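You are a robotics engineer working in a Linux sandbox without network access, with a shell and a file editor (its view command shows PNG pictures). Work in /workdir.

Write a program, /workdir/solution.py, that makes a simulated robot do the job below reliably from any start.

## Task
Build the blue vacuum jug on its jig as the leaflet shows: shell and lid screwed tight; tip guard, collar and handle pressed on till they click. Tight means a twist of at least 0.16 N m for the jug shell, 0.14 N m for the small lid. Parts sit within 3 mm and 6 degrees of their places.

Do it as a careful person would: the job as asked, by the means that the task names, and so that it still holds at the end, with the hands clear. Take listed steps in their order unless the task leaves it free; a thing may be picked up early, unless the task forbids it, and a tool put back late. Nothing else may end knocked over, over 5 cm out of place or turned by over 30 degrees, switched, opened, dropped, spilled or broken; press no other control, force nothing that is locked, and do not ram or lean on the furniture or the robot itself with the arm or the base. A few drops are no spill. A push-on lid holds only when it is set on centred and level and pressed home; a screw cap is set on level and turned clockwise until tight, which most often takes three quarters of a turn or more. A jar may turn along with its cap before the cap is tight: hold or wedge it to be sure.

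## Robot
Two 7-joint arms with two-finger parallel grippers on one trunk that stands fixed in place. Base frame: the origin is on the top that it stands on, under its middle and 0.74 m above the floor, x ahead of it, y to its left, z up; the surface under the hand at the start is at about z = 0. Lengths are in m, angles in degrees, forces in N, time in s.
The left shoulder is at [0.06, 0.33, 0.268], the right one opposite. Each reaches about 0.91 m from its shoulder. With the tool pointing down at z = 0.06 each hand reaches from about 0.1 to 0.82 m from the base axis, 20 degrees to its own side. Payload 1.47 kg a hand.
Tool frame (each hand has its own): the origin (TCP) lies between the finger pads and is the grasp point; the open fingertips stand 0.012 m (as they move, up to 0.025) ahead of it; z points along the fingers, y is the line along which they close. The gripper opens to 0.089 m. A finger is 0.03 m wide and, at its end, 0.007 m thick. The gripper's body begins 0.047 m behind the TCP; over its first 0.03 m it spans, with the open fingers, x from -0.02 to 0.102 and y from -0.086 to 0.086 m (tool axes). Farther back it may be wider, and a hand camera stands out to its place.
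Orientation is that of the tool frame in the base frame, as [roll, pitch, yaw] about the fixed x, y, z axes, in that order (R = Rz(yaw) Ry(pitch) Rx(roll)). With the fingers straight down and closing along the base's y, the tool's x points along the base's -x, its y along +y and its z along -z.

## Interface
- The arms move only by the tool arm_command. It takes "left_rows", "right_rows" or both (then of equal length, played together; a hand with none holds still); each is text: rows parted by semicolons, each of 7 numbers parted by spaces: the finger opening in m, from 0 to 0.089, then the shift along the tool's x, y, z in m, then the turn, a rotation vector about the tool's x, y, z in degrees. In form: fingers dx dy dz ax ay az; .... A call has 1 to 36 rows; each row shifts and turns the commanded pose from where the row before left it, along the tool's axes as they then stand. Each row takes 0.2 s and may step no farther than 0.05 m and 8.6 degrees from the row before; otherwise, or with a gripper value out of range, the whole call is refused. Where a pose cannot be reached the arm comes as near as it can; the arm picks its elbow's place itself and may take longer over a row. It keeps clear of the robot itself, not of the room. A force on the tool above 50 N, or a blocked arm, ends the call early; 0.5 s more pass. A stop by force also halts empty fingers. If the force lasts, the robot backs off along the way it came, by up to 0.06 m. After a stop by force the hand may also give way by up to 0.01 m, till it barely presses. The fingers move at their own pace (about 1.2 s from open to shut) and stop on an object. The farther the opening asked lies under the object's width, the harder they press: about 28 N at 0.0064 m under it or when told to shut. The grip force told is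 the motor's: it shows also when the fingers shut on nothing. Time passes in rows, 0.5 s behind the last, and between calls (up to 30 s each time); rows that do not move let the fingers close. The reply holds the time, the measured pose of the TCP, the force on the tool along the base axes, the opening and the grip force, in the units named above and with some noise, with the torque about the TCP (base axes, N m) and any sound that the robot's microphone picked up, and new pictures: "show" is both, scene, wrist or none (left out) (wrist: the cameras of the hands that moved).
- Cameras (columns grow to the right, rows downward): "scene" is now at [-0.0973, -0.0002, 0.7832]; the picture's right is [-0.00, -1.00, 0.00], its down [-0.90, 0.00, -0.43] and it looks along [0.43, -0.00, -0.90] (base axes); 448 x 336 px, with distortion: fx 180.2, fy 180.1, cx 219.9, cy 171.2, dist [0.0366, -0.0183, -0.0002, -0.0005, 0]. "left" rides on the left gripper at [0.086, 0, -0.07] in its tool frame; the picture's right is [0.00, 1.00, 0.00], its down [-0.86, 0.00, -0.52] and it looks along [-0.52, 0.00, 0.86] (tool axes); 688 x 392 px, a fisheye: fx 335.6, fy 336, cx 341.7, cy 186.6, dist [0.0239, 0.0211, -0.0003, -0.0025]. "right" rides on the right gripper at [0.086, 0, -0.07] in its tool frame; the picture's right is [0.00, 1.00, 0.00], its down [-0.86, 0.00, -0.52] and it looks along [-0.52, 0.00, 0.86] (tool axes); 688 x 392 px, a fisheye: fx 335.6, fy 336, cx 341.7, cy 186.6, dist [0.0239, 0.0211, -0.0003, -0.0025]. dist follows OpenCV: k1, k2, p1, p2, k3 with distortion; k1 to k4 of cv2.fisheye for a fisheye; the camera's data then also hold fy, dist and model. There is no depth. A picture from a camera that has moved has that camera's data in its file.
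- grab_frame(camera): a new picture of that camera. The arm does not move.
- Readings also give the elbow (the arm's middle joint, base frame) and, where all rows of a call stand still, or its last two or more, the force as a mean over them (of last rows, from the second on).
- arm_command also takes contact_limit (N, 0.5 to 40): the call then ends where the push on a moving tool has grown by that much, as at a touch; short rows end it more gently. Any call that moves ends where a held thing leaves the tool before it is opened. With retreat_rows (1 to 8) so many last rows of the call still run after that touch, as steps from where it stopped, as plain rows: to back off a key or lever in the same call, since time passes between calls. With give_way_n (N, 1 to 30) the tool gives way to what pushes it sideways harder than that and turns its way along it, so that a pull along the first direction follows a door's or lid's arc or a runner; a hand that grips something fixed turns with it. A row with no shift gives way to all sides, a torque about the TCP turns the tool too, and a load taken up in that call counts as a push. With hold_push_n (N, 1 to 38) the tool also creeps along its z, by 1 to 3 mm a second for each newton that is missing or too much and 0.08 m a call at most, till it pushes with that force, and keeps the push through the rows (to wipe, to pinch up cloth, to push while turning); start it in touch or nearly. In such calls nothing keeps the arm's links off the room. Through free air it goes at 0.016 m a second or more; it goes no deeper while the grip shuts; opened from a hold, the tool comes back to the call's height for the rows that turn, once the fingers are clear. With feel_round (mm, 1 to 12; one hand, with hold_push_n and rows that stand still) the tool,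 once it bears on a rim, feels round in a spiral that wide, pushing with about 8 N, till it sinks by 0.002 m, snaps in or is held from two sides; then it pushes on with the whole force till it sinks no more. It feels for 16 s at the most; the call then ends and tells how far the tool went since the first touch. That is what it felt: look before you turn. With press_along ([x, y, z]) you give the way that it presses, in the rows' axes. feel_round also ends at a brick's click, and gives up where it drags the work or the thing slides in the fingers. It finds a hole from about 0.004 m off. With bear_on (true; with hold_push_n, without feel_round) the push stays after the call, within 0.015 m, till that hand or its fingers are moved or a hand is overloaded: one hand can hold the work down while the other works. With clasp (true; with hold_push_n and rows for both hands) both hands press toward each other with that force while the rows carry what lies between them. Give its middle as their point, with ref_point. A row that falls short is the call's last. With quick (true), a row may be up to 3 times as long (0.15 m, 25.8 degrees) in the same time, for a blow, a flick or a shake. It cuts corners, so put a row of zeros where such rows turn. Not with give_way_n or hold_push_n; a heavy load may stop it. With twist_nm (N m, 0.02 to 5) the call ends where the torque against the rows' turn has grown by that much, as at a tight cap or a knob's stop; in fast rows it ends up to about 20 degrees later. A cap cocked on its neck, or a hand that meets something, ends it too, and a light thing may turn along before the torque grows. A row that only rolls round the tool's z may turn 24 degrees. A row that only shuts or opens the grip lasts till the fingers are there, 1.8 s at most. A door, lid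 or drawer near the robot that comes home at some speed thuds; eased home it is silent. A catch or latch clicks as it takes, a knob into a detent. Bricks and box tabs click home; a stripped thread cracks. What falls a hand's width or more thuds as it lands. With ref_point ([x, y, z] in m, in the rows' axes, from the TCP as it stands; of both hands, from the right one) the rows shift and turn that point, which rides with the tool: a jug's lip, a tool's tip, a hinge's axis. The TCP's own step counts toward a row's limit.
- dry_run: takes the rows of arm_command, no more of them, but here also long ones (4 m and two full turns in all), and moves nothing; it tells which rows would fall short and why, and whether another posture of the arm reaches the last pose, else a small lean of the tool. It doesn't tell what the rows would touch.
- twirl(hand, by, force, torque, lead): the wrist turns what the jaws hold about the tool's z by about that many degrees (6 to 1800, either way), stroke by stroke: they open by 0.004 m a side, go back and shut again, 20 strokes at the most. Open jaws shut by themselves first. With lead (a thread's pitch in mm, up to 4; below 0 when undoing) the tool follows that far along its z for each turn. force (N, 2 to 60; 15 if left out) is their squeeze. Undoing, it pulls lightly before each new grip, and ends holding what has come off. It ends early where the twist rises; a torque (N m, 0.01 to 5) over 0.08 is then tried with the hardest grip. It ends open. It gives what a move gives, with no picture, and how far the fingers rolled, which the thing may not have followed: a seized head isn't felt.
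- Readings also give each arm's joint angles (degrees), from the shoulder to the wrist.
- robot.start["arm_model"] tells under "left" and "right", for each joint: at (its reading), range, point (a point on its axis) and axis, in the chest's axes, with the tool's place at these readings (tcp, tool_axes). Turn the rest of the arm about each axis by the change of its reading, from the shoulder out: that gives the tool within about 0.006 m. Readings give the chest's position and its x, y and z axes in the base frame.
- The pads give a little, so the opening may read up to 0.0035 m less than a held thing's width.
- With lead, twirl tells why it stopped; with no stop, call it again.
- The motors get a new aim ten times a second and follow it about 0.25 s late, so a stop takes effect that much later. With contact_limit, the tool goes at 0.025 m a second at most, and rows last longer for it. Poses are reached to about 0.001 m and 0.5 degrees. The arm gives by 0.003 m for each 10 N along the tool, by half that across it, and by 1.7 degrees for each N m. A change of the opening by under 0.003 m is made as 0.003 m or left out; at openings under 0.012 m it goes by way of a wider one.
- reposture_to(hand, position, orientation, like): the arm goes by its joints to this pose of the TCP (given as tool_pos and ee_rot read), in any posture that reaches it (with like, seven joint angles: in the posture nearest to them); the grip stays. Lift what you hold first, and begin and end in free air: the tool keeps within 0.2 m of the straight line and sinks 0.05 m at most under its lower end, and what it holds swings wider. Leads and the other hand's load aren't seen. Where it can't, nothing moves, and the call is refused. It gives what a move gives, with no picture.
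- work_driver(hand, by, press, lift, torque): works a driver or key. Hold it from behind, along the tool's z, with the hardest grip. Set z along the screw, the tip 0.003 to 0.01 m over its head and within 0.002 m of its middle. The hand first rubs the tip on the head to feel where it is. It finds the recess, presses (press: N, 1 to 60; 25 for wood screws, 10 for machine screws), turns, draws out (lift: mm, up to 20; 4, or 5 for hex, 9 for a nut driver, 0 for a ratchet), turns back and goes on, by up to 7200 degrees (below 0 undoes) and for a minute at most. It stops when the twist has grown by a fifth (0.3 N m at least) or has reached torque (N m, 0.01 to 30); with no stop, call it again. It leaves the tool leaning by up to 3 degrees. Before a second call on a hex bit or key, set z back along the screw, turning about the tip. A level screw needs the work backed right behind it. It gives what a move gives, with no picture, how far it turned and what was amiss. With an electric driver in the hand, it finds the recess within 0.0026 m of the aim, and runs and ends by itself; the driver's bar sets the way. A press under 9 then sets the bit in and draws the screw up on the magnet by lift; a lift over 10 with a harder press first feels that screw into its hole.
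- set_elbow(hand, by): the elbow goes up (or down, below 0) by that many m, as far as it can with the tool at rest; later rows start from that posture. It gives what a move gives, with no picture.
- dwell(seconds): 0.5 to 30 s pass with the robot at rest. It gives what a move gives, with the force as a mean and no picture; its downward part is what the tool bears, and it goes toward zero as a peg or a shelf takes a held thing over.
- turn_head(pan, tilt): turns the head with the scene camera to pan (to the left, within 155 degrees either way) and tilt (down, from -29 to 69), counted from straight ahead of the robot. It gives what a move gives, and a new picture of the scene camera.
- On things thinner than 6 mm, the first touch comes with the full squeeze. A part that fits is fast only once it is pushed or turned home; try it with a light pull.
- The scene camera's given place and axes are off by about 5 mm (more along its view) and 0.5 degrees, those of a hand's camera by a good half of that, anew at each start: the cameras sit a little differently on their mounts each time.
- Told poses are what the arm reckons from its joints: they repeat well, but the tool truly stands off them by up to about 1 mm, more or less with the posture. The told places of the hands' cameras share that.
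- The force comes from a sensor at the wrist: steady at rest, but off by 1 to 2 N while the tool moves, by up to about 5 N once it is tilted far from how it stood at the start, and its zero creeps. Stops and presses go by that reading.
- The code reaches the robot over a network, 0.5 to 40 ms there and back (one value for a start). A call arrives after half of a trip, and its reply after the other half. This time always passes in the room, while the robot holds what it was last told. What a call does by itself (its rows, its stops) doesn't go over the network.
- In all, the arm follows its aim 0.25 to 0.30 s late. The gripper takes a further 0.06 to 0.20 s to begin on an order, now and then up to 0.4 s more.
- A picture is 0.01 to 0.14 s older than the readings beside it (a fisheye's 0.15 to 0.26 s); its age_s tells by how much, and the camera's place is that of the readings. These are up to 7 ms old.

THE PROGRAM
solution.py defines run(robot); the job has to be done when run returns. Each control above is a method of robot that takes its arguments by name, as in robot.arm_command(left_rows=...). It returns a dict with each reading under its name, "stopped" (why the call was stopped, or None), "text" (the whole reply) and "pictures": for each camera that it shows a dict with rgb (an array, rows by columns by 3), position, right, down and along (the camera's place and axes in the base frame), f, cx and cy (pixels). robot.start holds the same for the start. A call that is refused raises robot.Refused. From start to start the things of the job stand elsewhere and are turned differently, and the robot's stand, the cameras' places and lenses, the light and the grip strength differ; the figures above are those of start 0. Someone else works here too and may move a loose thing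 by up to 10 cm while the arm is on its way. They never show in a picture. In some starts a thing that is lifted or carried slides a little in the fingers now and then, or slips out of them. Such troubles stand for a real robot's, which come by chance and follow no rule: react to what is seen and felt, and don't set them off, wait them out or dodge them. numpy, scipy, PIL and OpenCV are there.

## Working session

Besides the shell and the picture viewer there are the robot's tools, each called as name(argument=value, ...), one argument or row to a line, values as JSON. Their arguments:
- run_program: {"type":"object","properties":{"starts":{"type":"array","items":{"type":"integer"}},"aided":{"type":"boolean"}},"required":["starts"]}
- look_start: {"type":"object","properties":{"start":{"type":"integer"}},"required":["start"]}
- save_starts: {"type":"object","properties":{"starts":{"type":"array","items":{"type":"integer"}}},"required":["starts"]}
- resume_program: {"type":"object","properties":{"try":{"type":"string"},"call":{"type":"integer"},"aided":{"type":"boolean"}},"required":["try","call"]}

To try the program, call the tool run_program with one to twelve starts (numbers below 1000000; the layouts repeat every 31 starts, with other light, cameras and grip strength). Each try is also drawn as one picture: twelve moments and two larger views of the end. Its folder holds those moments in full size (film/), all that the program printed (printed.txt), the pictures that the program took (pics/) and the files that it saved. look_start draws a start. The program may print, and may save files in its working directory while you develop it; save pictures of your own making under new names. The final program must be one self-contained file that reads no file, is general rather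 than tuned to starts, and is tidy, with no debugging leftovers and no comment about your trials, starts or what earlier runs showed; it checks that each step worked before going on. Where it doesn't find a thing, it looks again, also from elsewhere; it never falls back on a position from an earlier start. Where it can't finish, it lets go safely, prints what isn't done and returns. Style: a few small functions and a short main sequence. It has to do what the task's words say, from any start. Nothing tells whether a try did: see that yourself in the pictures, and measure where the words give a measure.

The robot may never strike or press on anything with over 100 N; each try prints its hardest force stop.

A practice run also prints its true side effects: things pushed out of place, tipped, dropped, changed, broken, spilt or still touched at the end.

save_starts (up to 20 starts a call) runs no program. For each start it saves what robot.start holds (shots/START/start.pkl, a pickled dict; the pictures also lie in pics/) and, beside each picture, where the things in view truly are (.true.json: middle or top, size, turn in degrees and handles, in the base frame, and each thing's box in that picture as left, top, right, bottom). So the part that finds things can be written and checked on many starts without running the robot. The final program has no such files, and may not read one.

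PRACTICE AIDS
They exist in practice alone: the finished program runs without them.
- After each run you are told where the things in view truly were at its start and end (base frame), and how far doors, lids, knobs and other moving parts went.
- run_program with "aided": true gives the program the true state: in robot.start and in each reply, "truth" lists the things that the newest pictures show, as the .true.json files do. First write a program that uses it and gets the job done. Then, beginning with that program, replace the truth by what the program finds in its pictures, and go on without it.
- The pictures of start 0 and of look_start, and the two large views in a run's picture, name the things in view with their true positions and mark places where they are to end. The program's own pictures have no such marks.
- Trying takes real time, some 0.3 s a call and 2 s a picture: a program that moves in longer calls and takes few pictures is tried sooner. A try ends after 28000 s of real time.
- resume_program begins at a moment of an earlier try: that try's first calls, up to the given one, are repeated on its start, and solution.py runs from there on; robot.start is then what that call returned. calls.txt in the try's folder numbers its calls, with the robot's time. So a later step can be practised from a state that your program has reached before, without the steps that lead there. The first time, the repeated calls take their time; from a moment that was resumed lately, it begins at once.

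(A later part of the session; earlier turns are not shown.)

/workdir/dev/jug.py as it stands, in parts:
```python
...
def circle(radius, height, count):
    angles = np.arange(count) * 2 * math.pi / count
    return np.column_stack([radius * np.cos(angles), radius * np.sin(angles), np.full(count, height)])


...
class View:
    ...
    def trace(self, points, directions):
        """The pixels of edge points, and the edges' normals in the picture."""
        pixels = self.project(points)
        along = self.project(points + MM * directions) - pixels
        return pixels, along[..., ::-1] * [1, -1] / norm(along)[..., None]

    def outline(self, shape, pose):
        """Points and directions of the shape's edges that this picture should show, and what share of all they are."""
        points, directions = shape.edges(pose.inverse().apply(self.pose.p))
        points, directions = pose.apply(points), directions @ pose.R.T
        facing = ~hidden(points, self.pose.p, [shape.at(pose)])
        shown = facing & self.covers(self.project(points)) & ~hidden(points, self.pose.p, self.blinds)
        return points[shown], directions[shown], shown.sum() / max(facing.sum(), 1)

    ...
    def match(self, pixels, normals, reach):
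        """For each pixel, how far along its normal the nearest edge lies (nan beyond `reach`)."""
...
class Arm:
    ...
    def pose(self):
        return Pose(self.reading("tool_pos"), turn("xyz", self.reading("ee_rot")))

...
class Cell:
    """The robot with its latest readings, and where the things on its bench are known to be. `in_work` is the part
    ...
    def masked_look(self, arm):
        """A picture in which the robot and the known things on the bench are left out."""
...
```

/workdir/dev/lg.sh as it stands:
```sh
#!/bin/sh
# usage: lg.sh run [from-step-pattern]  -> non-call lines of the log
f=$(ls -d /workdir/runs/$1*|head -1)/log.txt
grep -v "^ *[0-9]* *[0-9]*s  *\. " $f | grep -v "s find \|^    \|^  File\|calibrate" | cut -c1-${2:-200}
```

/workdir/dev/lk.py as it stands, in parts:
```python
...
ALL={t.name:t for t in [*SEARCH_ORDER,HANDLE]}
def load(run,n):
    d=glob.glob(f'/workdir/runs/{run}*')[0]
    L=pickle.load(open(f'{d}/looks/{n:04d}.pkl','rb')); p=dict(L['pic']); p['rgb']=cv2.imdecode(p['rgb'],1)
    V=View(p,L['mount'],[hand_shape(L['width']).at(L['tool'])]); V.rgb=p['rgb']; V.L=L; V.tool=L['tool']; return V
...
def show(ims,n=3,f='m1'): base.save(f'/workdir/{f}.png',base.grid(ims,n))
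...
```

```bash
cd /workdir && sh dev/lg.sh 060_start133 220 | head -30; echo; sh dev/lg.sh 060_start134 220 | head -40
```

```text
  0    0s PLAN {'base cap': 'travel', 'tip guard': 'lift', 'cushion': 'travel', 'gasket': 'lift', 'trim ring': 'travel', 'collar': 'travel', 'handle': 'travel', 'strainer': 'lift', 'lid': 'lift'}
 94  266s === STEP base cap
 96  273s PRINT moving the shell to a free place
 96  273s take shell right lean 70 rest 0 0 cost 2.3 [ 51.  39.  30.  88. -38.  77. -37.]
101  283s close_look shell [0.63, 0.62] [396.2  51.9  47.1] t93.6 y-50.3 | err [-1.3  1.2 -0.1] truth t94 y-143.0
105  288s close_look shell [0.52, 0.49] [396.1  51.8  47.1] t93.6 y-50.3 | err [-1.4  1.2 -0.1] truth t94 y-143.0
116  315s refit shell [0.25, 0.61, 0.69] moved [-2.4  0.  -1.1] [-0.  -1.1 -0. ] | err [-1.9 -2.4  0.1] truth t1 y-178.0
119  321s lower 0.4
122  326s restage shell True [ 480.  -490.5    0. ] t0.0 y60.0
124  334s PRINT moving the collar to a free place
124  334s take collar right lean 35 rest 0 0 cost 1.2 [-31.  -7.   0. 150.   3.  72.   3.]
127  341s close_look collar [0.53, 0.71] [ 210.3 -403.     0. ] t0.0 y126.5 | err [0.3 0.  0. ] truth t0 y124.0
131  347s close_look TROUBLE it is not where it was [0.38, 0.25]
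131  347s restage TROUBLE it is not where it was [0.38, 0.25]
131  347s PRINT collar: it is not where it was
147  375s scan collar at [ 0.21 -0.4   0.02] h0.16 [0.55, 0.38, 0.0, 0.0] [ 209.1 -402.5    0.9] t0.3 y124.5 | err [-0.8  0.4  0.9] truth t0 y124.0
161  408s scan collar at [ 0.21 -0.4   0.  ] h0.015 [0.27, 0.27, 0.27, 0.27] [ 208.8 -402.3    0.3] t0.2 y125.0 | err [-1.1  0.6  0.3] truth t0 y124.0
179  445s scan collar at [ 0.12 -0.45  0.02] h0.16 [0.24, 0.19, 0.18, 0.0] [ 208.5 -402.7    1.3] t0.2 y124.0 | err [-1.6  0.3  1.3] truth t0 y124.0
194  480s scan collar at [ 0.21 -0.4   0.  ] h0.015 [0.28, 0.28, 0.28, 0.28] [ 209.  -402.3    0.6] t0.4 y124.9 | err [-0.9  0.6  0.6] truth t0 y124.0
207  511s scan collar at [ 0.36 -0.45  0.02] h0.16 [0.58, 0.58, 0.0, 0.0] [ 208.2 -402.2    0.3] t0.3 y124.7 | err [-1.7  0.8  0.3] truth t0 y124.0
220  543s scan collar at [ 0.21 -0.4   0.  ] h0.015 [0.27, 0.27, 0.27, 0.27] [ 208.9 -402.3    0.3] t0.2 y124.9 | err [-1.   0.7  0.3] truth t0 y124.0
235  576s scan collar at [ 0.12 -0.14  0.02] h0.16 [0.0, 0.0, 0.0, 0.0] [  8.2 -24.8  38.6] t66.5 y-79.4 | err [-208.   393.5   27.8] truth t0 y124.0
248  603s scan collar at [ 0.36 -0.14  0.02] h0.16 [0.0, 0.0, 0.0, 0.0] [305.6 -19.3  39.1] t105.3 y55.3 | err [ 82.3 394.9  16.3] truth t0 y124.0
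261  630s scan collar at [ 0.58 -0.45  0.02] h0.16 [0.05, 0.02, 0.0, 0.0] [ 698.7 -524.8   28.2] t86.9 y-90.0 | err [ 506.6 -121.8   11.1] truth t0 y124.0
278  662s scan collar at [ 0.58 -0.14  0.02] h0.16 [0.0, 0.0, 0.0, 0.0] [587.  -56.2  31.2] t90.2 y-89.8 | err [395.  346.9  13.1] truth t0 y124.0
293  692s scan collar at [0.12 0.16 0.02] h0.16 [0.18, 0.0, 0.0, 0.0] [-10.7   6.1  50.6] t107.9 y21.6 | err [-220.7  426.2   27. ] truth t0 y124.0
306  718s scan collar at [0.36 0.16 0.02] h0.16 [0.0, 0.0, 0.0, 0.0] [299.8   5.9  52.1] t146.3 y-72.9 | err [ 91.8 418.7  19.2] truth t0 y124.0
322  749s scan collar at [0.58 0.16 0.02] h0.16 [0.0, 0.0, 0.0, -0.0] [695.6 271.6  67.9] t124.4 y82.7 | err [470.7 674.6  39.8] truth t0 y124.0
345  788s scan collar at [0.12 0.47 0.02] h0.16 [0.09, 0.03, 0.0, 0.0] [184.9 610.8  34.3] t85.4 y176.3 | err [ -25.2 1031.7   17.8] truth t0 y124.0
356  811s scan collar at [0.36 0.47 0.02] h0.16 [0.0, 0.0, -0.0, 0.0] [432.7 306.4  53. ] t130.0 y10.4 | err [210.2 715.1  23.5] truth t0 y124.0

  0    0s PLAN {'base cap': 'lift', 'tip guard': 'travel', 'cushion': 'travel', 'gasket': 'travel', 'trim ring': 'travel', 'collar': 'travel', 'handle': 'lift', 'strainer': 'travel', 'lid': 'travel'}
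 85  201s === STEP base cap
 87  209s PRINT moving the shell to a free place
 87  209s take shell left lean 90 rest 0 0 cost 3.0 [-61. -18.   0. 155.   5.  62. -91.]
 91  217s close_look shell [0.53, 0.73] [304.7 444.4  47.1] t93.6 y-27.1 | err [ 0.1  0.4 -0.1] truth t94 y68.0
 95  222s close_look shell [0.42, 0.4] [304.3 444.2  47.1] t93.6 y-27.1 | err [-0.3  0.2 -0.1] truth t94 y68.0
106  240s refit shell [0.38, 0.8, 0.82] moved [-0.1 -0.3  0.7] [-0. -0.  0.] | err [0.5 0.1 0.4] truth t0 y37.0
110  247s lower 0.1
113  250s restage shell True [280. 480.   0.] t0.0 y180.0
115  258s PRINT moving the strainer to a free place
115  258s take strainer left lean 35 rest 0 0 cost 1.2 [ 73.  21.   0. 111.  23.  77.  31.]
119  269s close_look strainer [0.26, 0.85] [ 65.6 -78.9   0. ] t0.0 y0.0 | err [-1.4  0.1  0. ] truth t0 y-146.0
123  274s close_look strainer [0.72, 0.77] [ 65.9 -78.7   0. ] t0.0 y0.0 | err [-1.1  0.3  0. ] truth t0 y-146.0
131  289s DROP strainer travel [0.479 0.115 0.372] 0.16
131  289s restage TROUBLE injected travel [0.72, 0.77]
131  289s PRINT strainer: injected travel
148  318s scan strainer at [0.47 0.12 0.02] h0.16 [0.39, 0.0, 0.0, 0.0] [411.2 104.   13.2] t79.7 y128.6 | err [-0.5  0.4 -0.1] truth t79 y133.0
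161  344s scan strainer at [ 0.4   0.09 -0.  ] h0.015 [0.2, 0.2, 0.19, 0.19] [411.8 103.5  13.8] t79.3 y127.1 | err [-0.2  0.4  0.7] truth t79 y133.0
174  369s scan strainer at [0.36 0.21 0.02] h0.16 [0.35, 0.0, 0.0, 0.0] [411.6 103.5  13.8] t79.9 y-39.5 | err [-0.3  0.1  0.5] truth t79 y133.0
187  396s scan strainer at [0.4  0.09 0.  ] h0.015 [0.18, 0.17, 0.17, 0.0] [412.  104.   14.4] t79.9 y-39.9 | err [0.  0.7 1. ] truth t79 y133.0
202  426s scan strainer at [0.58 0.21 0.02] h0.16 [0.27, 0.0, 0.0, 0.0] [410.7 103.7  13.2] t77.8 y171.8 | err [-0.9  0.2  0.6] truth t79 y133.0
216  455s scan strainer at [0.4  0.09 0.  ] h0.015 [0.2, 0.16, 0.16, 0.16] [410.5 103.3  11.4] t75.1 y-51.1 | err [-0.8 -0.1 -0.2] truth t79 y133.0
229  483s scan strainer at [ 0.36 -0.09  0.02] h0.16 [0.43, 0.0, 0.0, 0.0] [413.5 104.3  12.5] t78.7 y107.4 | err [ 1.6  1.  -0.4] truth t79 y133.0
242  511s scan strainer at [ 0.4   0.09 -0.  ] h0.015 [0.18, 0.16, 0.16, 0.16] [409.  101.7   9.6] t66.8 y-41.3 | err [-1.7 -0.8  0.8] truth t79 y133.0
259  544s scan strainer at [ 0.58 -0.09  0.02] h0.16 [0.0, 0.0, 0.0, 0.0] [737.8 -43.3  31.8] t101.8 y-134.7 | err [ 320.2 -132.7   10.5] truth t79 y133.0
274  575s scan strainer at [0.12 0.21 0.02] h0.16 [0.1, 0.1, 0.08, 0.0] [277.6  72.7  30. ] t81.2 y6.1 | err [-120.3    4.4   16.2] truth t79 y133.0
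290  604s scan strainer at [ 0.12 -0.09  0.02] h0.16 [0.0, 0.0, 0.0, 0.0] [ 31.3 -26.2  60. ] t110.1 y130.9 | err [-385.4 -115.6   35.8] truth t79 y133.0
303  630s scan strainer at [0.36 0.52 0.02] h0.16 [0.08, 0.08, 0.07, 0.0] [491.1 641.7  19.6] t65.1 y-121.4 | err [ 94.1 571.8  11.4] truth t79 y133.0
316  655s scan strainer at [0.58 0.52 0.02] h0.16 [0.0, 0.0, 0.0, 0.0] [738.5 501.3  26.3] t99.7 y-107.0 | err [320.8 412.4   5.7] truth t79 y133.0
329  683s scan strainer at [0.12 0.52 0.02] h0.16 [0.12, -0.0, -0.0, 0.0] [205.  697.   64.8] t124.5 y175.9 | err [-192.1  590.7   35.9] truth t79 y133.0
343  710s scan strainer at [ 0.36 -0.4   0.02] h0.16 [0.02, 0.0, 0.0, 0.0] [ 412.3 -242.4   43. ] t143.8 y34.2 | err [  23.  -321.6    9.1] truth t79 y133.0
356  737s scan strainer at [ 0.58 -0.4   0.02] h0.16 [0.1, 0.0, 0.0, 0.0] [ 741.6 -422.8   24.7] t92.6 y89.2 | err [ 323.6 -512.2    6.8] truth t79 y133.0
361  747s scan strainer at [ 0.12 -0.4   0.02] h0.16 [] None 
361  747s recover TROUBLE the strainer is not found []
361  747s PRINT base cap: the strainer is not found
361  747s FAILED base cap dev abort
361  747s PRINT giving up: dev
361  747s PRINT not done: base cap, tip guard, cushion, liner, gasket, shell, trim ring, collar, handle, strainer, lid
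361  747s END
```

```bash
cd /workdir/dev && cat >> lk.py <<'E'
def masked(run,n):
    V=load(run,n); W={ALL[k]:v for k,v in V.L['where'].items()}; built=[ALL[k] for k in V.L.get('built',[])]
    class A:
        width=V.L['width']; pose=V.tool
        def look(s,b): V.blinds+=b; return V
    c=Cell.__new__(Cell); c.where=W; c.built=built
    c.arms=[type('X',(),dict(shoulder=np.array([0.06,s,0.268]))) for s in (.33,-.33)]
    return c.masked_look(A()),c
def looks(run,a,b): return [n for n in sorted(int(f[:4]) for f in os.listdir(glob.glob(f'/workdir/runs/{run}*')[0]+'/looks')) if a<n<=b]
def full(V,shape=None,pose=None,s=0.6):
    im=(V.rgb*(0.45+0.55*V.free[...,None])).astype(np.uint8).copy()
    if shape is not None:
        pts,nr=V.trace(*V.outline(shape,pose)[:2])
        if len(pts):
            for p,k in zip(pts,V.match(pts,nr,1.5)): cv2.circle(im,(int(round(p[0])),int(round(p[1]))),0,(0,255,0) if abs(k)<1 else (255,0,255),-1)
    return cv2.resize(im,None,fx=s,fy=s,interpolation=cv2.INTER_AREA)
E
python - <<'E'
from lk import *
ims=[]
for run,a,b in (('060_start133',147,161),('060_start134',148,161)):
    for n in looks(run,a,b):
        V,c=masked(run,n); ims.append(full(V,s=0.5)); print(n,V.L['by'],V.pose.p.round(2),V.L['width'])
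show(ims,4)
E
```

```text
153 masked_look [ 0.17 -0.42  0.23] 0.0884
156 masked_look [ 0.29 -0.51  0.3 ] 0.0884
158 masked_look [ 0.34 -0.41  0.3 ] 0.0884
161 masked_look [ 0.2  -0.37  0.23] 0.0884
153 masked_look [0.32 0.05 0.2 ] 0.0888
156 masked_look [0.44 0.01 0.2 ] 0.0888
158 masked_look [0.48 0.07 0.2 ] 0.0888
161 masked_look [0.41 0.18 0.2 ] 0.0888
```

View /workdir/m1.png

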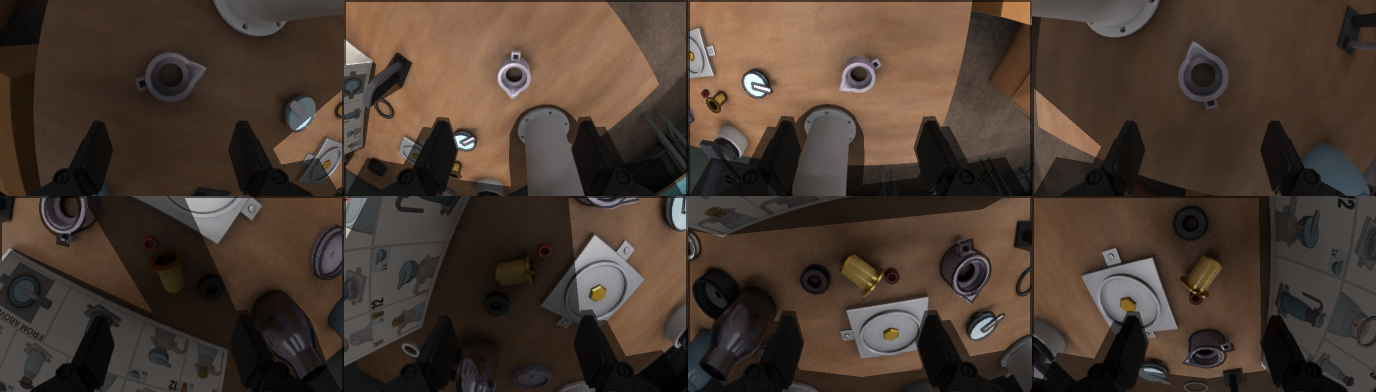

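```bash
cd /workdir && wc -l src/*.py && cat build.sh && cat src/1_geometry.py src/2_parts.py
```

```text
  213 src/1_geometry.py
  134 src/2_parts.py
  357 src/3_vision.py
  361 src/4_arms.py
  206 src/5_cell.py
  345 src/6_steps.py
  276 src/7_work.py
 1892 total
cat /workdir/src/*.py > /workdir/dev/jug.py
import contextlib
import itertools
import math
import warnings
from dataclasses import dataclass, field, replace
from functools import cached_property

import cv2
import numpy as np
from scipy.interpolate import PchipInterpolator
from scipy.sparse.csgraph import dijkstra
from scipy.spatial.transform import Rotation

warnings.filterwarnings("ignore", "Gimbal lock")

MM = 0.001
UP = np.array([0.0, 0.0, 1.0])
OPEN = 0.089
BENCH = np.array([(-0.04, 0.68), (-0.72, 0.84)])


class Trouble(Exception):
    """A step did not work out; the message says what was seen or felt."""


# ---------------------------------------------------------------- geometry

def turn(axis, degrees):
    return Rotation.from_euler(axis, degrees, degrees=True).as_matrix()


def tool_down(yaw, lean=0.0):
    """Fingers down, camera toward `yaw`; with `lean` the fingers point away from the camera's side."""
    return turn("z", yaw) @ turn("y", lean) @ np.diag([1.0, -1.0, -1.0])


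def heading(vector):
    return math.degrees(math.atan2(vector[1], vector[0]))


def wrap(degrees):
    return (degrees + 180.0) % 360.0 - 180.0


def norm(vectors):
    vectors = np.asarray(vectors, float)
    return np.sqrt(np.einsum("...i,...i", vectors, vectors))


@dataclass
class Pose:
    p: np.ndarray = (0, 0, 0)
    R: np.ndarray = field(default_factory=lambda: np.eye(3))

    def __post_init__(self):
        self.p = np.array(self.p, float)

    def __matmul__(self, other):
        return Pose(self.p + self.R @ other.p, self.R @ other.R)

    def inverse(self):
        return Pose(-self.R.T @ self.p, self.R.T)

    def apply(self, points):
        return np.asarray(points) @ self.R.T + self.p

    def shifted(self, by):
        return Pose(self.p + by, self.R)

    def backed(self, by):
        return self.shifted(-by * self.R[:, 2])

    def spun(self, degrees, about):
        """Turned about the vertical through the point `about`."""
        spin = turn("z", degrees)
        return Pose(about + spin @ (self.p - about), spin @ self.R)

    @property
    def yaw(self):
        return heading(self.R[:, 0])

    @property
    def angle(self):
        return math.degrees(Rotation.from_matrix(self.R).magnitude())

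    @property
    def tilt(self):
        return math.degrees(math.acos(np.clip(self.R[2, 2], -1, 1)))


def cylinder(pose, radius, low, high):
    """Distance function of a cylinder along the z axis of `pose`."""
    def distance(points):
        local = (points - pose.p) @ pose.R
        side = np.hypot(local[..., 0], local[..., 1]) - radius
        end = np.maximum(low - local[..., 2], local[..., 2] - high)
        return np.where((side > 0) & (end > 0), np.hypot(side, end), np.maximum(side, end))
    return distance


def polyhedron(pose, faces):
    """Distance function of the solid behind faces given as (normal x, y, z, offset)."""
    faces = np.array(faces, float)
    return lambda points: ((points - pose.p) @ pose.R @ faces[:, :3].T - faces[:, 3]).max(-1)


def nudged(pose, by):
    """The pose shifted (m) and turned (degrees) about its own origin, along and about the outer axes."""
    return Pose(pose.p + by[:3], Rotation.from_rotvec(by[3:], degrees=True).as_matrix() @ pose.R)


def circle(radius, height, count):
    angles = np.arange(count) * 2 * math.pi / count
    return np.column_stack([radius * np.cos(angles), radius * np.sin(angles), np.full(count, height)])


def globe(count):
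    """Directions spread evenly over the sphere."""
    heights, angles = np.linspace(-1, 1, 2 * count + 1)[1::2], 2.4 * np.arange(count)
    return np.column_stack([np.sqrt(1 - heights ** 2) * trig(angles) for trig in (np.cos, np.sin)] + [heights])


class Shape:
    """A body turned from a section of (radius, height) corners, with blocks added, and the edges that it shows:
    round rims (radius, height) and lines through points, or the `flank` lines from along its y. All are in mm."""

    CELL, MARGIN, SIDES = 0.25 * MM, 0.09, globe(200)

    def __init__(self, section=(), rims=(), blocks=(), lines=(), flank=()):
        self.section = np.array(section, float).reshape(-1, 2) * MM
        self.blocks = np.array(blocks, float).reshape(-1, 3, 2) * MM
        self.marks, self.flank = self.dotted(lines), self.dotted(flank)
        self.marks += [(p * MM, np.cross(UP, p) / r) for r, z in rims for p in circle(r, z, int(12 + 2 * r))]
        self.hulls = [np.array(list(itertools.product(*block))) for block in self.blocks]
        self.hulls += [np.array([p for p, _ in self.marks])] if self.marks else []
        self.radius = max([*self.section[:, 0], *norm(np.vstack(self.hulls)[:, :2])])
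        self.height = np.vstack(self.hulls)[:, 2].max()
        self.middle = self.height / 2 * UP
        if len(self.section):
            self.hulls.append(np.vstack([circle(r, z, 24) for r, z in self.section]))
            cells = np.round((self.section + [0, self.MARGIN]) / self.CELL).astype(np.int32)
            solid = cv2.fillPoly(np.zeros((cells.max(0) + int(self.MARGIN / self.CELL))[::-1], np.uint8), [cells], 1)
            outer, inner = (cv2.distanceTransform(m, cv2.DIST_L2, cv2.DIST_MASK_PRECISE) for m in (1 - solid, solid))
            self.table = (outer - inner) * self.CELL

    @staticmethod
    def steps(a, b):
        count = int(np.clip(norm(b - a) / 0.0025, 1, 30))
        return (np.arange(count) + 0.5) / count

    def dotted(self, lines):
        strokes = [(np.array(a) * MM, np.array(b) * MM) for line in lines for a, b in zip(line, line[1:])]
        return [(a + t * (b - a), (b - a) / norm(b - a)) for a, b in strokes for t in self.steps(a, b)]

    def distance(self, points):
        """Signed distance of points given in the body's own frame."""
        least = np.full(points.shape[:-1], np.inf)
        if len(self.section):
            cell = np.stack([points[..., 2] + self.MARGIN, norm(points[..., :2])], -1) / self.CELL
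            inside = np.clip(cell + 0.5, 0, np.array(self.table.shape) - 1).astype(int)
            least = self.table[inside[..., 0], inside[..., 1]] + np.maximum(0, norm(cell - inside) - 1) * self.CELL
        for block in self.blocks:
            beyond = np.maximum(block[:, 0] - points, points - block[:, 1])
            least = np.minimum(least, norm(np.maximum(beyond, 0)) + np.minimum(beyond.max(-1), 0))
        return least

    def at(self, pose):
        return lambda points: self.distance((points - pose.p) @ pose.R)

    def edges(self, eye):
        """Points and directions of the edges and of the outline as seen from `eye` (own frame)."""
        found = list(self.flank if self.flank and abs(eye[1]) > 0.5 * norm(eye - self.middle) else self.marks)
        for (r, z), side in zip(self.section, np.roll(self.section, -1, 0) - self.section):
            for t in self.steps(0, side) if side[1] > 0.3 * norm(side) and r > 0 else []:
                radius, height = r + t * side[0], z + t * side[1]
                cosine = (radius + side[0] / side[1] * (eye[2] - height)) / max(norm(eye[:2]), 1e-6)
                for sign in (-1, 1) if abs(cosine) < 1 else ():
                    angle = math.atan2(eye[1], eye[0]) + sign * math.acos(cosine)
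                    out = np.array([math.cos(angle), math.sin(angle), 0])
                    found.append((radius * out + height * UP, (side[0] * out + side[1] * UP) / norm(side)))
        return np.array(found).transpose(1, 0, 2)

    @cached_property
    def aspects(self):
        """For each of the SIDES, some of the edge points seen from it (about the middle) with their directions,
        and how many such points there are in all."""
        picks, counts = [], []
        for side in self.SIDES:
            eye = self.middle + 0.25 * side
            points, directions = self.edges(eye)
            shown = np.flatnonzero(~hidden(points, eye, [self.distance]))
            pick = shown[np.linspace(0, len(shown) - 1, 48).astype(int)]
            picks.append([points[pick] - self.middle, directions[pick]])
            counts.append(len(shown))
        return np.float32(picks), np.array(counts)

    def depth(self, turns):
        """How far the body reaches down from its middle, for each of the orientations."""
        return -(turns[..., 2, :] @ (np.vstack(self.hulls) - self.middle).T).min(-1)


def hidden(points, eye, solids):
    """Which points have one of the solids between them and the eye."""
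    blocked, lengths = np.zeros(len(points), bool), norm(eye - points)
    for solid in solids:
        rays, along = np.arange(len(points)), np.full(len(points), 1.2 * MM)
        while len(rays):
            gaps = solid(points[rays] + (eye - points[rays]) * (along / lengths[rays])[:, None])
            blocked[rays[gaps < -0.5 * MM]] = True
            along = along + np.maximum(gaps, 0.3 * MM + 0.02 * along)
            going = ~blocked[rays] & (along < lengths[rays] - 0.02)
            rays, along = rays[going], along[going]
    return blocked


# ---------------------------------------------------------------- the things on the bench

def smooth(*corners):
    """A rounded run of a section through the given (radius, height) corners."""
    radii, heights = np.array(corners, float).T
    steps = np.linspace(heights[0], heights[-1], int((heights[-1] - heights[0]) / 2))
    return list(zip(PchipInterpolator(heights, radii)(steps), steps))


def tube(inner, outer, height):
    section = [(inner, 0), (outer, 0), (outer, height), (inner, height)]
    return Shape(section, rims=section[1:])


def oblong(x0, x1, half, z):
    return [(x1, -half, z), (x0, -half, z), (x0, half, z), (x1, half, z), (x1, -half, z)]


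def bend(radius, y):
    """A line along the handle, from its upper end round its corner to its lower end."""
    corner = [(x - 7, y, z + 94) for x, z, _ in circle(radius, 0, 24)[6:13]]
    return [(27.2, y, 94 + radius), *corner, (-7 - radius, y, 15.3)]


def lying(height, tilt):
    return Pose([0, 0, height * MM], turn("y", tilt))


@dataclass(eq=False)
class Thing:
    """What a thing looks like. A tint is the log colour from above less the bench's, as brightness, blue and green;
    `sheen` widens it. `tumbled` lists other ways to rest than upright, each with its tint. `plain` is the least share
    of its edges that a picture of it shows, and `likely` the likeness that ends a hunt for it."""
    name: str
    shape: Shape
    tint: tuple
    sheen: float = 1.0
    tumbled: tuple = ()
    headings: range = range(1)
    plain: float = 0.55
    likely: float = 0.34
    reversible: bool = False

    @property
    def span(self):
        """How high it may stand, any way up."""
        return max(self.shape.height, min(2 * self.shape.radius, 0.09))

    def middle(self, pose):
        return pose.apply(self.shape.middle)

    def least(self, pose):
        return self.plain * (0.73 if pose.tilt > 45 else 1)

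    def settled(self, pose):
        """The plainest pose that looks like the given one: level and on the bench where it nearly is."""
        middle = self.middle(pose)
        if len(self.headings) == 1:
            axis = pose.R[:, 2] * (-1 if self.reversible and pose.tilt > 90 else 1)
            pose = Pose(R=turn("z", heading(axis)) @ turn("y", math.degrees(math.acos(axis[2]))))
        R = turn("z", pose.yaw) if pose.tilt < 3 else pose.R
        if middle[2] < self.shape.depth(R) + 2.5 * MM:
            middle[2] = self.shape.depth(R)
        return Pose(middle - R @ self.shape.middle, R)

    def solid(self, pose):
        if self is LEAFLET:
            return polyhedron(pose, [(-0.866, 0, 0.5, 0.004), (1, 0, 0, 0.2), (0, 1, 0, 0.217), (0, -1, 0, 0.217),
                                     (0, 0, 1, 0.27)])
        return self.shape.at(pose)


ANY_WAY, NEARLY = range(0, 360, 5), range(-9, 10, 3)
LEAFLET = Thing("leaflet", Shape(
    lines=[[(153, -210, 265), (0, -210, 0), (0, 210, 0), (153, 210, 265)]]), (0.3, 0.2, 0.03), sheen=2,
    headings=range(-12, 13, 4))
JIG = Thing("jig", Shape(
    blocks=[[(-60, 60), (-60, 60), (0, 12)], [(-12, 12), (-82, 82), (0, 3)]],
    lines=[oblong(-60, 60, 60, 12)] + [[(y, x, z) for x, y, z in oblong(s * 82.3, s * 62, 12, 3)[:4]]
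                                       for s in (-1, 1)]),
    (0.62, 0.39, 0.02), headings=range(-40, 41, 5))
CUP = Thing("cup", Shape(
    [(7, 0), (40.7, 0), (40.7, 33), (36.5, 33), (36.5, 12), (7, 12)],
    rims=[(40.7, 0), (40.7, 33), (36.5, 33)]), (-0.57, 0.44, 0), sheen=2, plain=0.5)
STAND = Thing("handle stand", Shape(
    blocks=[[(-37, 37), (-20, 20), (0, 4)], [(9.5, 23.4), (-7.8, 7.8), (0, 103)]],
    lines=[oblong(-36.8, 36.8, 20, 4)] + [[(x, y, 10), (x, y, 103)] for x in (9.5, 23.4) for y in (-7.8, 7.8)]),
    (-0.38, 0.36, -0.01), sheen=1.5, headings=ANY_WAY)
CAP = Thing("base cap", Shape(
    [(0, 0), (44, 0), (44, 12), (39.5, 12), (39.5, 20), (37.2, 20), (37.2, 10), (0, 10)],
    rims=[(44, 12), (39.5, 20.1), (37.2, 20.1), (37.2, 10.3), (42, 0)]), (0.29, 0.47, -0.05))
GUARD = Thing("tip guard", tube(4.8, 7.45, 11.1), (-0.36, -0.39, -0.28), sheen=3, plain=0.3, reversible=True)
CUSHION = Thing("cushion", tube(7.9, 18.1, 11.7), (-0.49, 0.35, -0.01), reversible=True)
LINER = Thing("liner", Shape(
    [(0, 0), (3.5, 0), (3.5, 8), *smooth((29, 8), (33.5, 12), (34.8, 20), (34.8, 68), (31.8, 86), (26.2, 100),
                                         (19.2, 111)), (19.2, 135.8), (15.3, 135.8), (15.3, 100), (0, 100)],
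    rims=[(19.2, 135.8), (15.3, 135.8)]),
    (-0.45, 0.54, -0.11), sheen=1.5, likely=0.18,
    tumbled=((lying(35.5, 92), (0.12, 0.41, -0.04)), (lying(26.5, 75.2), (0.12, 0.41, -0.04))))
GASKET = Thing("gasket", tube(14.6, 22.2, 11), (0.07, 0.22, 0), reversible=True)
SHELL = Thing("shell", Shape(
    [(42, 0), *smooth((44, 0), (44.2, 30), (43.4, 60), (41.2, 85), (36.8, 104), (30.3, 120.7)),
     (25.2, 120.7), (25.2, 136.4), (22.5, 136.4), (22.5, 117), (33, 104), (40, 60)],
    rims=[(44, 0), (30.3, 120.7), (25.2, 136.4), (22.5, 136.4)]),
    (-0.31, 0.77, 0.02), sheen=2, likely=0.2, tumbled=((lying(47.7, 93.6), (0.52, 0.69, 0.04)),))
RING = Thing("trim ring", Shape(
    [(26.3, 0), (31, 0), (31, 4.3), (26.3, 4.3)], rims=[(26.3, 4.3), (31, 4.3)]),
    (0.14, 0.07, -0.01), reversible=True)
COLLAR = Thing("collar", Shape(
    [(26, 0), (30.6, 0), (29.7, 8), (29.7, 35), (22.5, 35), (22.5, 14), (15.5, 14), (15.5, 11), (26, 11)],
    rims=[(30.6, 0.2), (29.7, 35), (22.5, 35), (26, 0)],
    blocks=[[(-44, -28), (-7.8, 7.8), (12, 25)], [(20, 38), (-7, 7), (27, 36)]],
    lines=[[(25.4, -15.5, 35), (43.9, 0, 35.6), (25.4, 15.5, 35)], oblong(-44, -30, 7.9, 25.1)[:4],
           oblong(-40.7, -32.5, 4.1, 25.1)]), (-0.14, 0.38, -0.05), headings=ANY_WAY)
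HANDLE = Thing("handle", Shape(
    blocks=[[(-16, 27), (-6.5, 6.5), (105.5, 114)], [(-26, -19), (-6.5, 6.5), (15, 106)],
            [(16, 23.5), (-4, 4), (94, 104)]],
    lines=[[(27.3, y, 110.8), (-7.8, y, 110.8), (-19.5, y, 105.9), (-24.4, y, 94.2), (-24.4, y, 16)]
           for y in (-7.45, 7.45)] + [[(x, -6, z), (x, 6, z)] for x, z in ((27.3, 114.1), (-26.3, 16))],
    flank=[bend(19.9, y) + bend(12.1, y)[::-1] + bend(19.9, y)[:1] for y in (-6.6, 6.6)]
    + [[(16, y, 105), (16, y, 95), (24, y, 95), (24, y, 105)] for y in (-4, 4)]),
    (-0.38, 0.36, -0.01), headings=ANY_WAY, likely=0.27)
STRAINER = Thing("strainer", Shape(
    [(0, 0), (13, 0), (14, 40), (21.2, 40), (21.2, 42), (12.5, 42), (12, 2), (0, 2)],
    rims=[(13, 0), (21.2, 42), (12.5, 42)]), (-0.3, -0.4, 0.17), sheen=4)
LID = Thing("lid", Shape(
    [(0, 0), (21, 0), (21, 13), (30.1, 13), (30.1, 25), (0, 25)], rims=[(30.1, 14.5), (30.1, 25.1), (20, 0)],
    blocks=[[(-44, 3), (-7, 7), (25, 27)], [(-44, -30), (-7, 7), (27, 31)]],
    lines=[[(-40, -7, 31.3), (3.7, -7, 27), (3.7, 7, 27), (-40, 7, 31.3)], [(-44.3, -3, 31.3), (-44.3, 3, 31.3)]]),
    (0.67, 0.57, 0.02), headings=ANY_WAY)
ON_STAND = Pose([-3.8 * MM, 0, 0])
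HOLDERS = {LINER: (CUP, Pose(4.5 * MM * UP)), HANDLE: (STAND, ON_STAND)}
```

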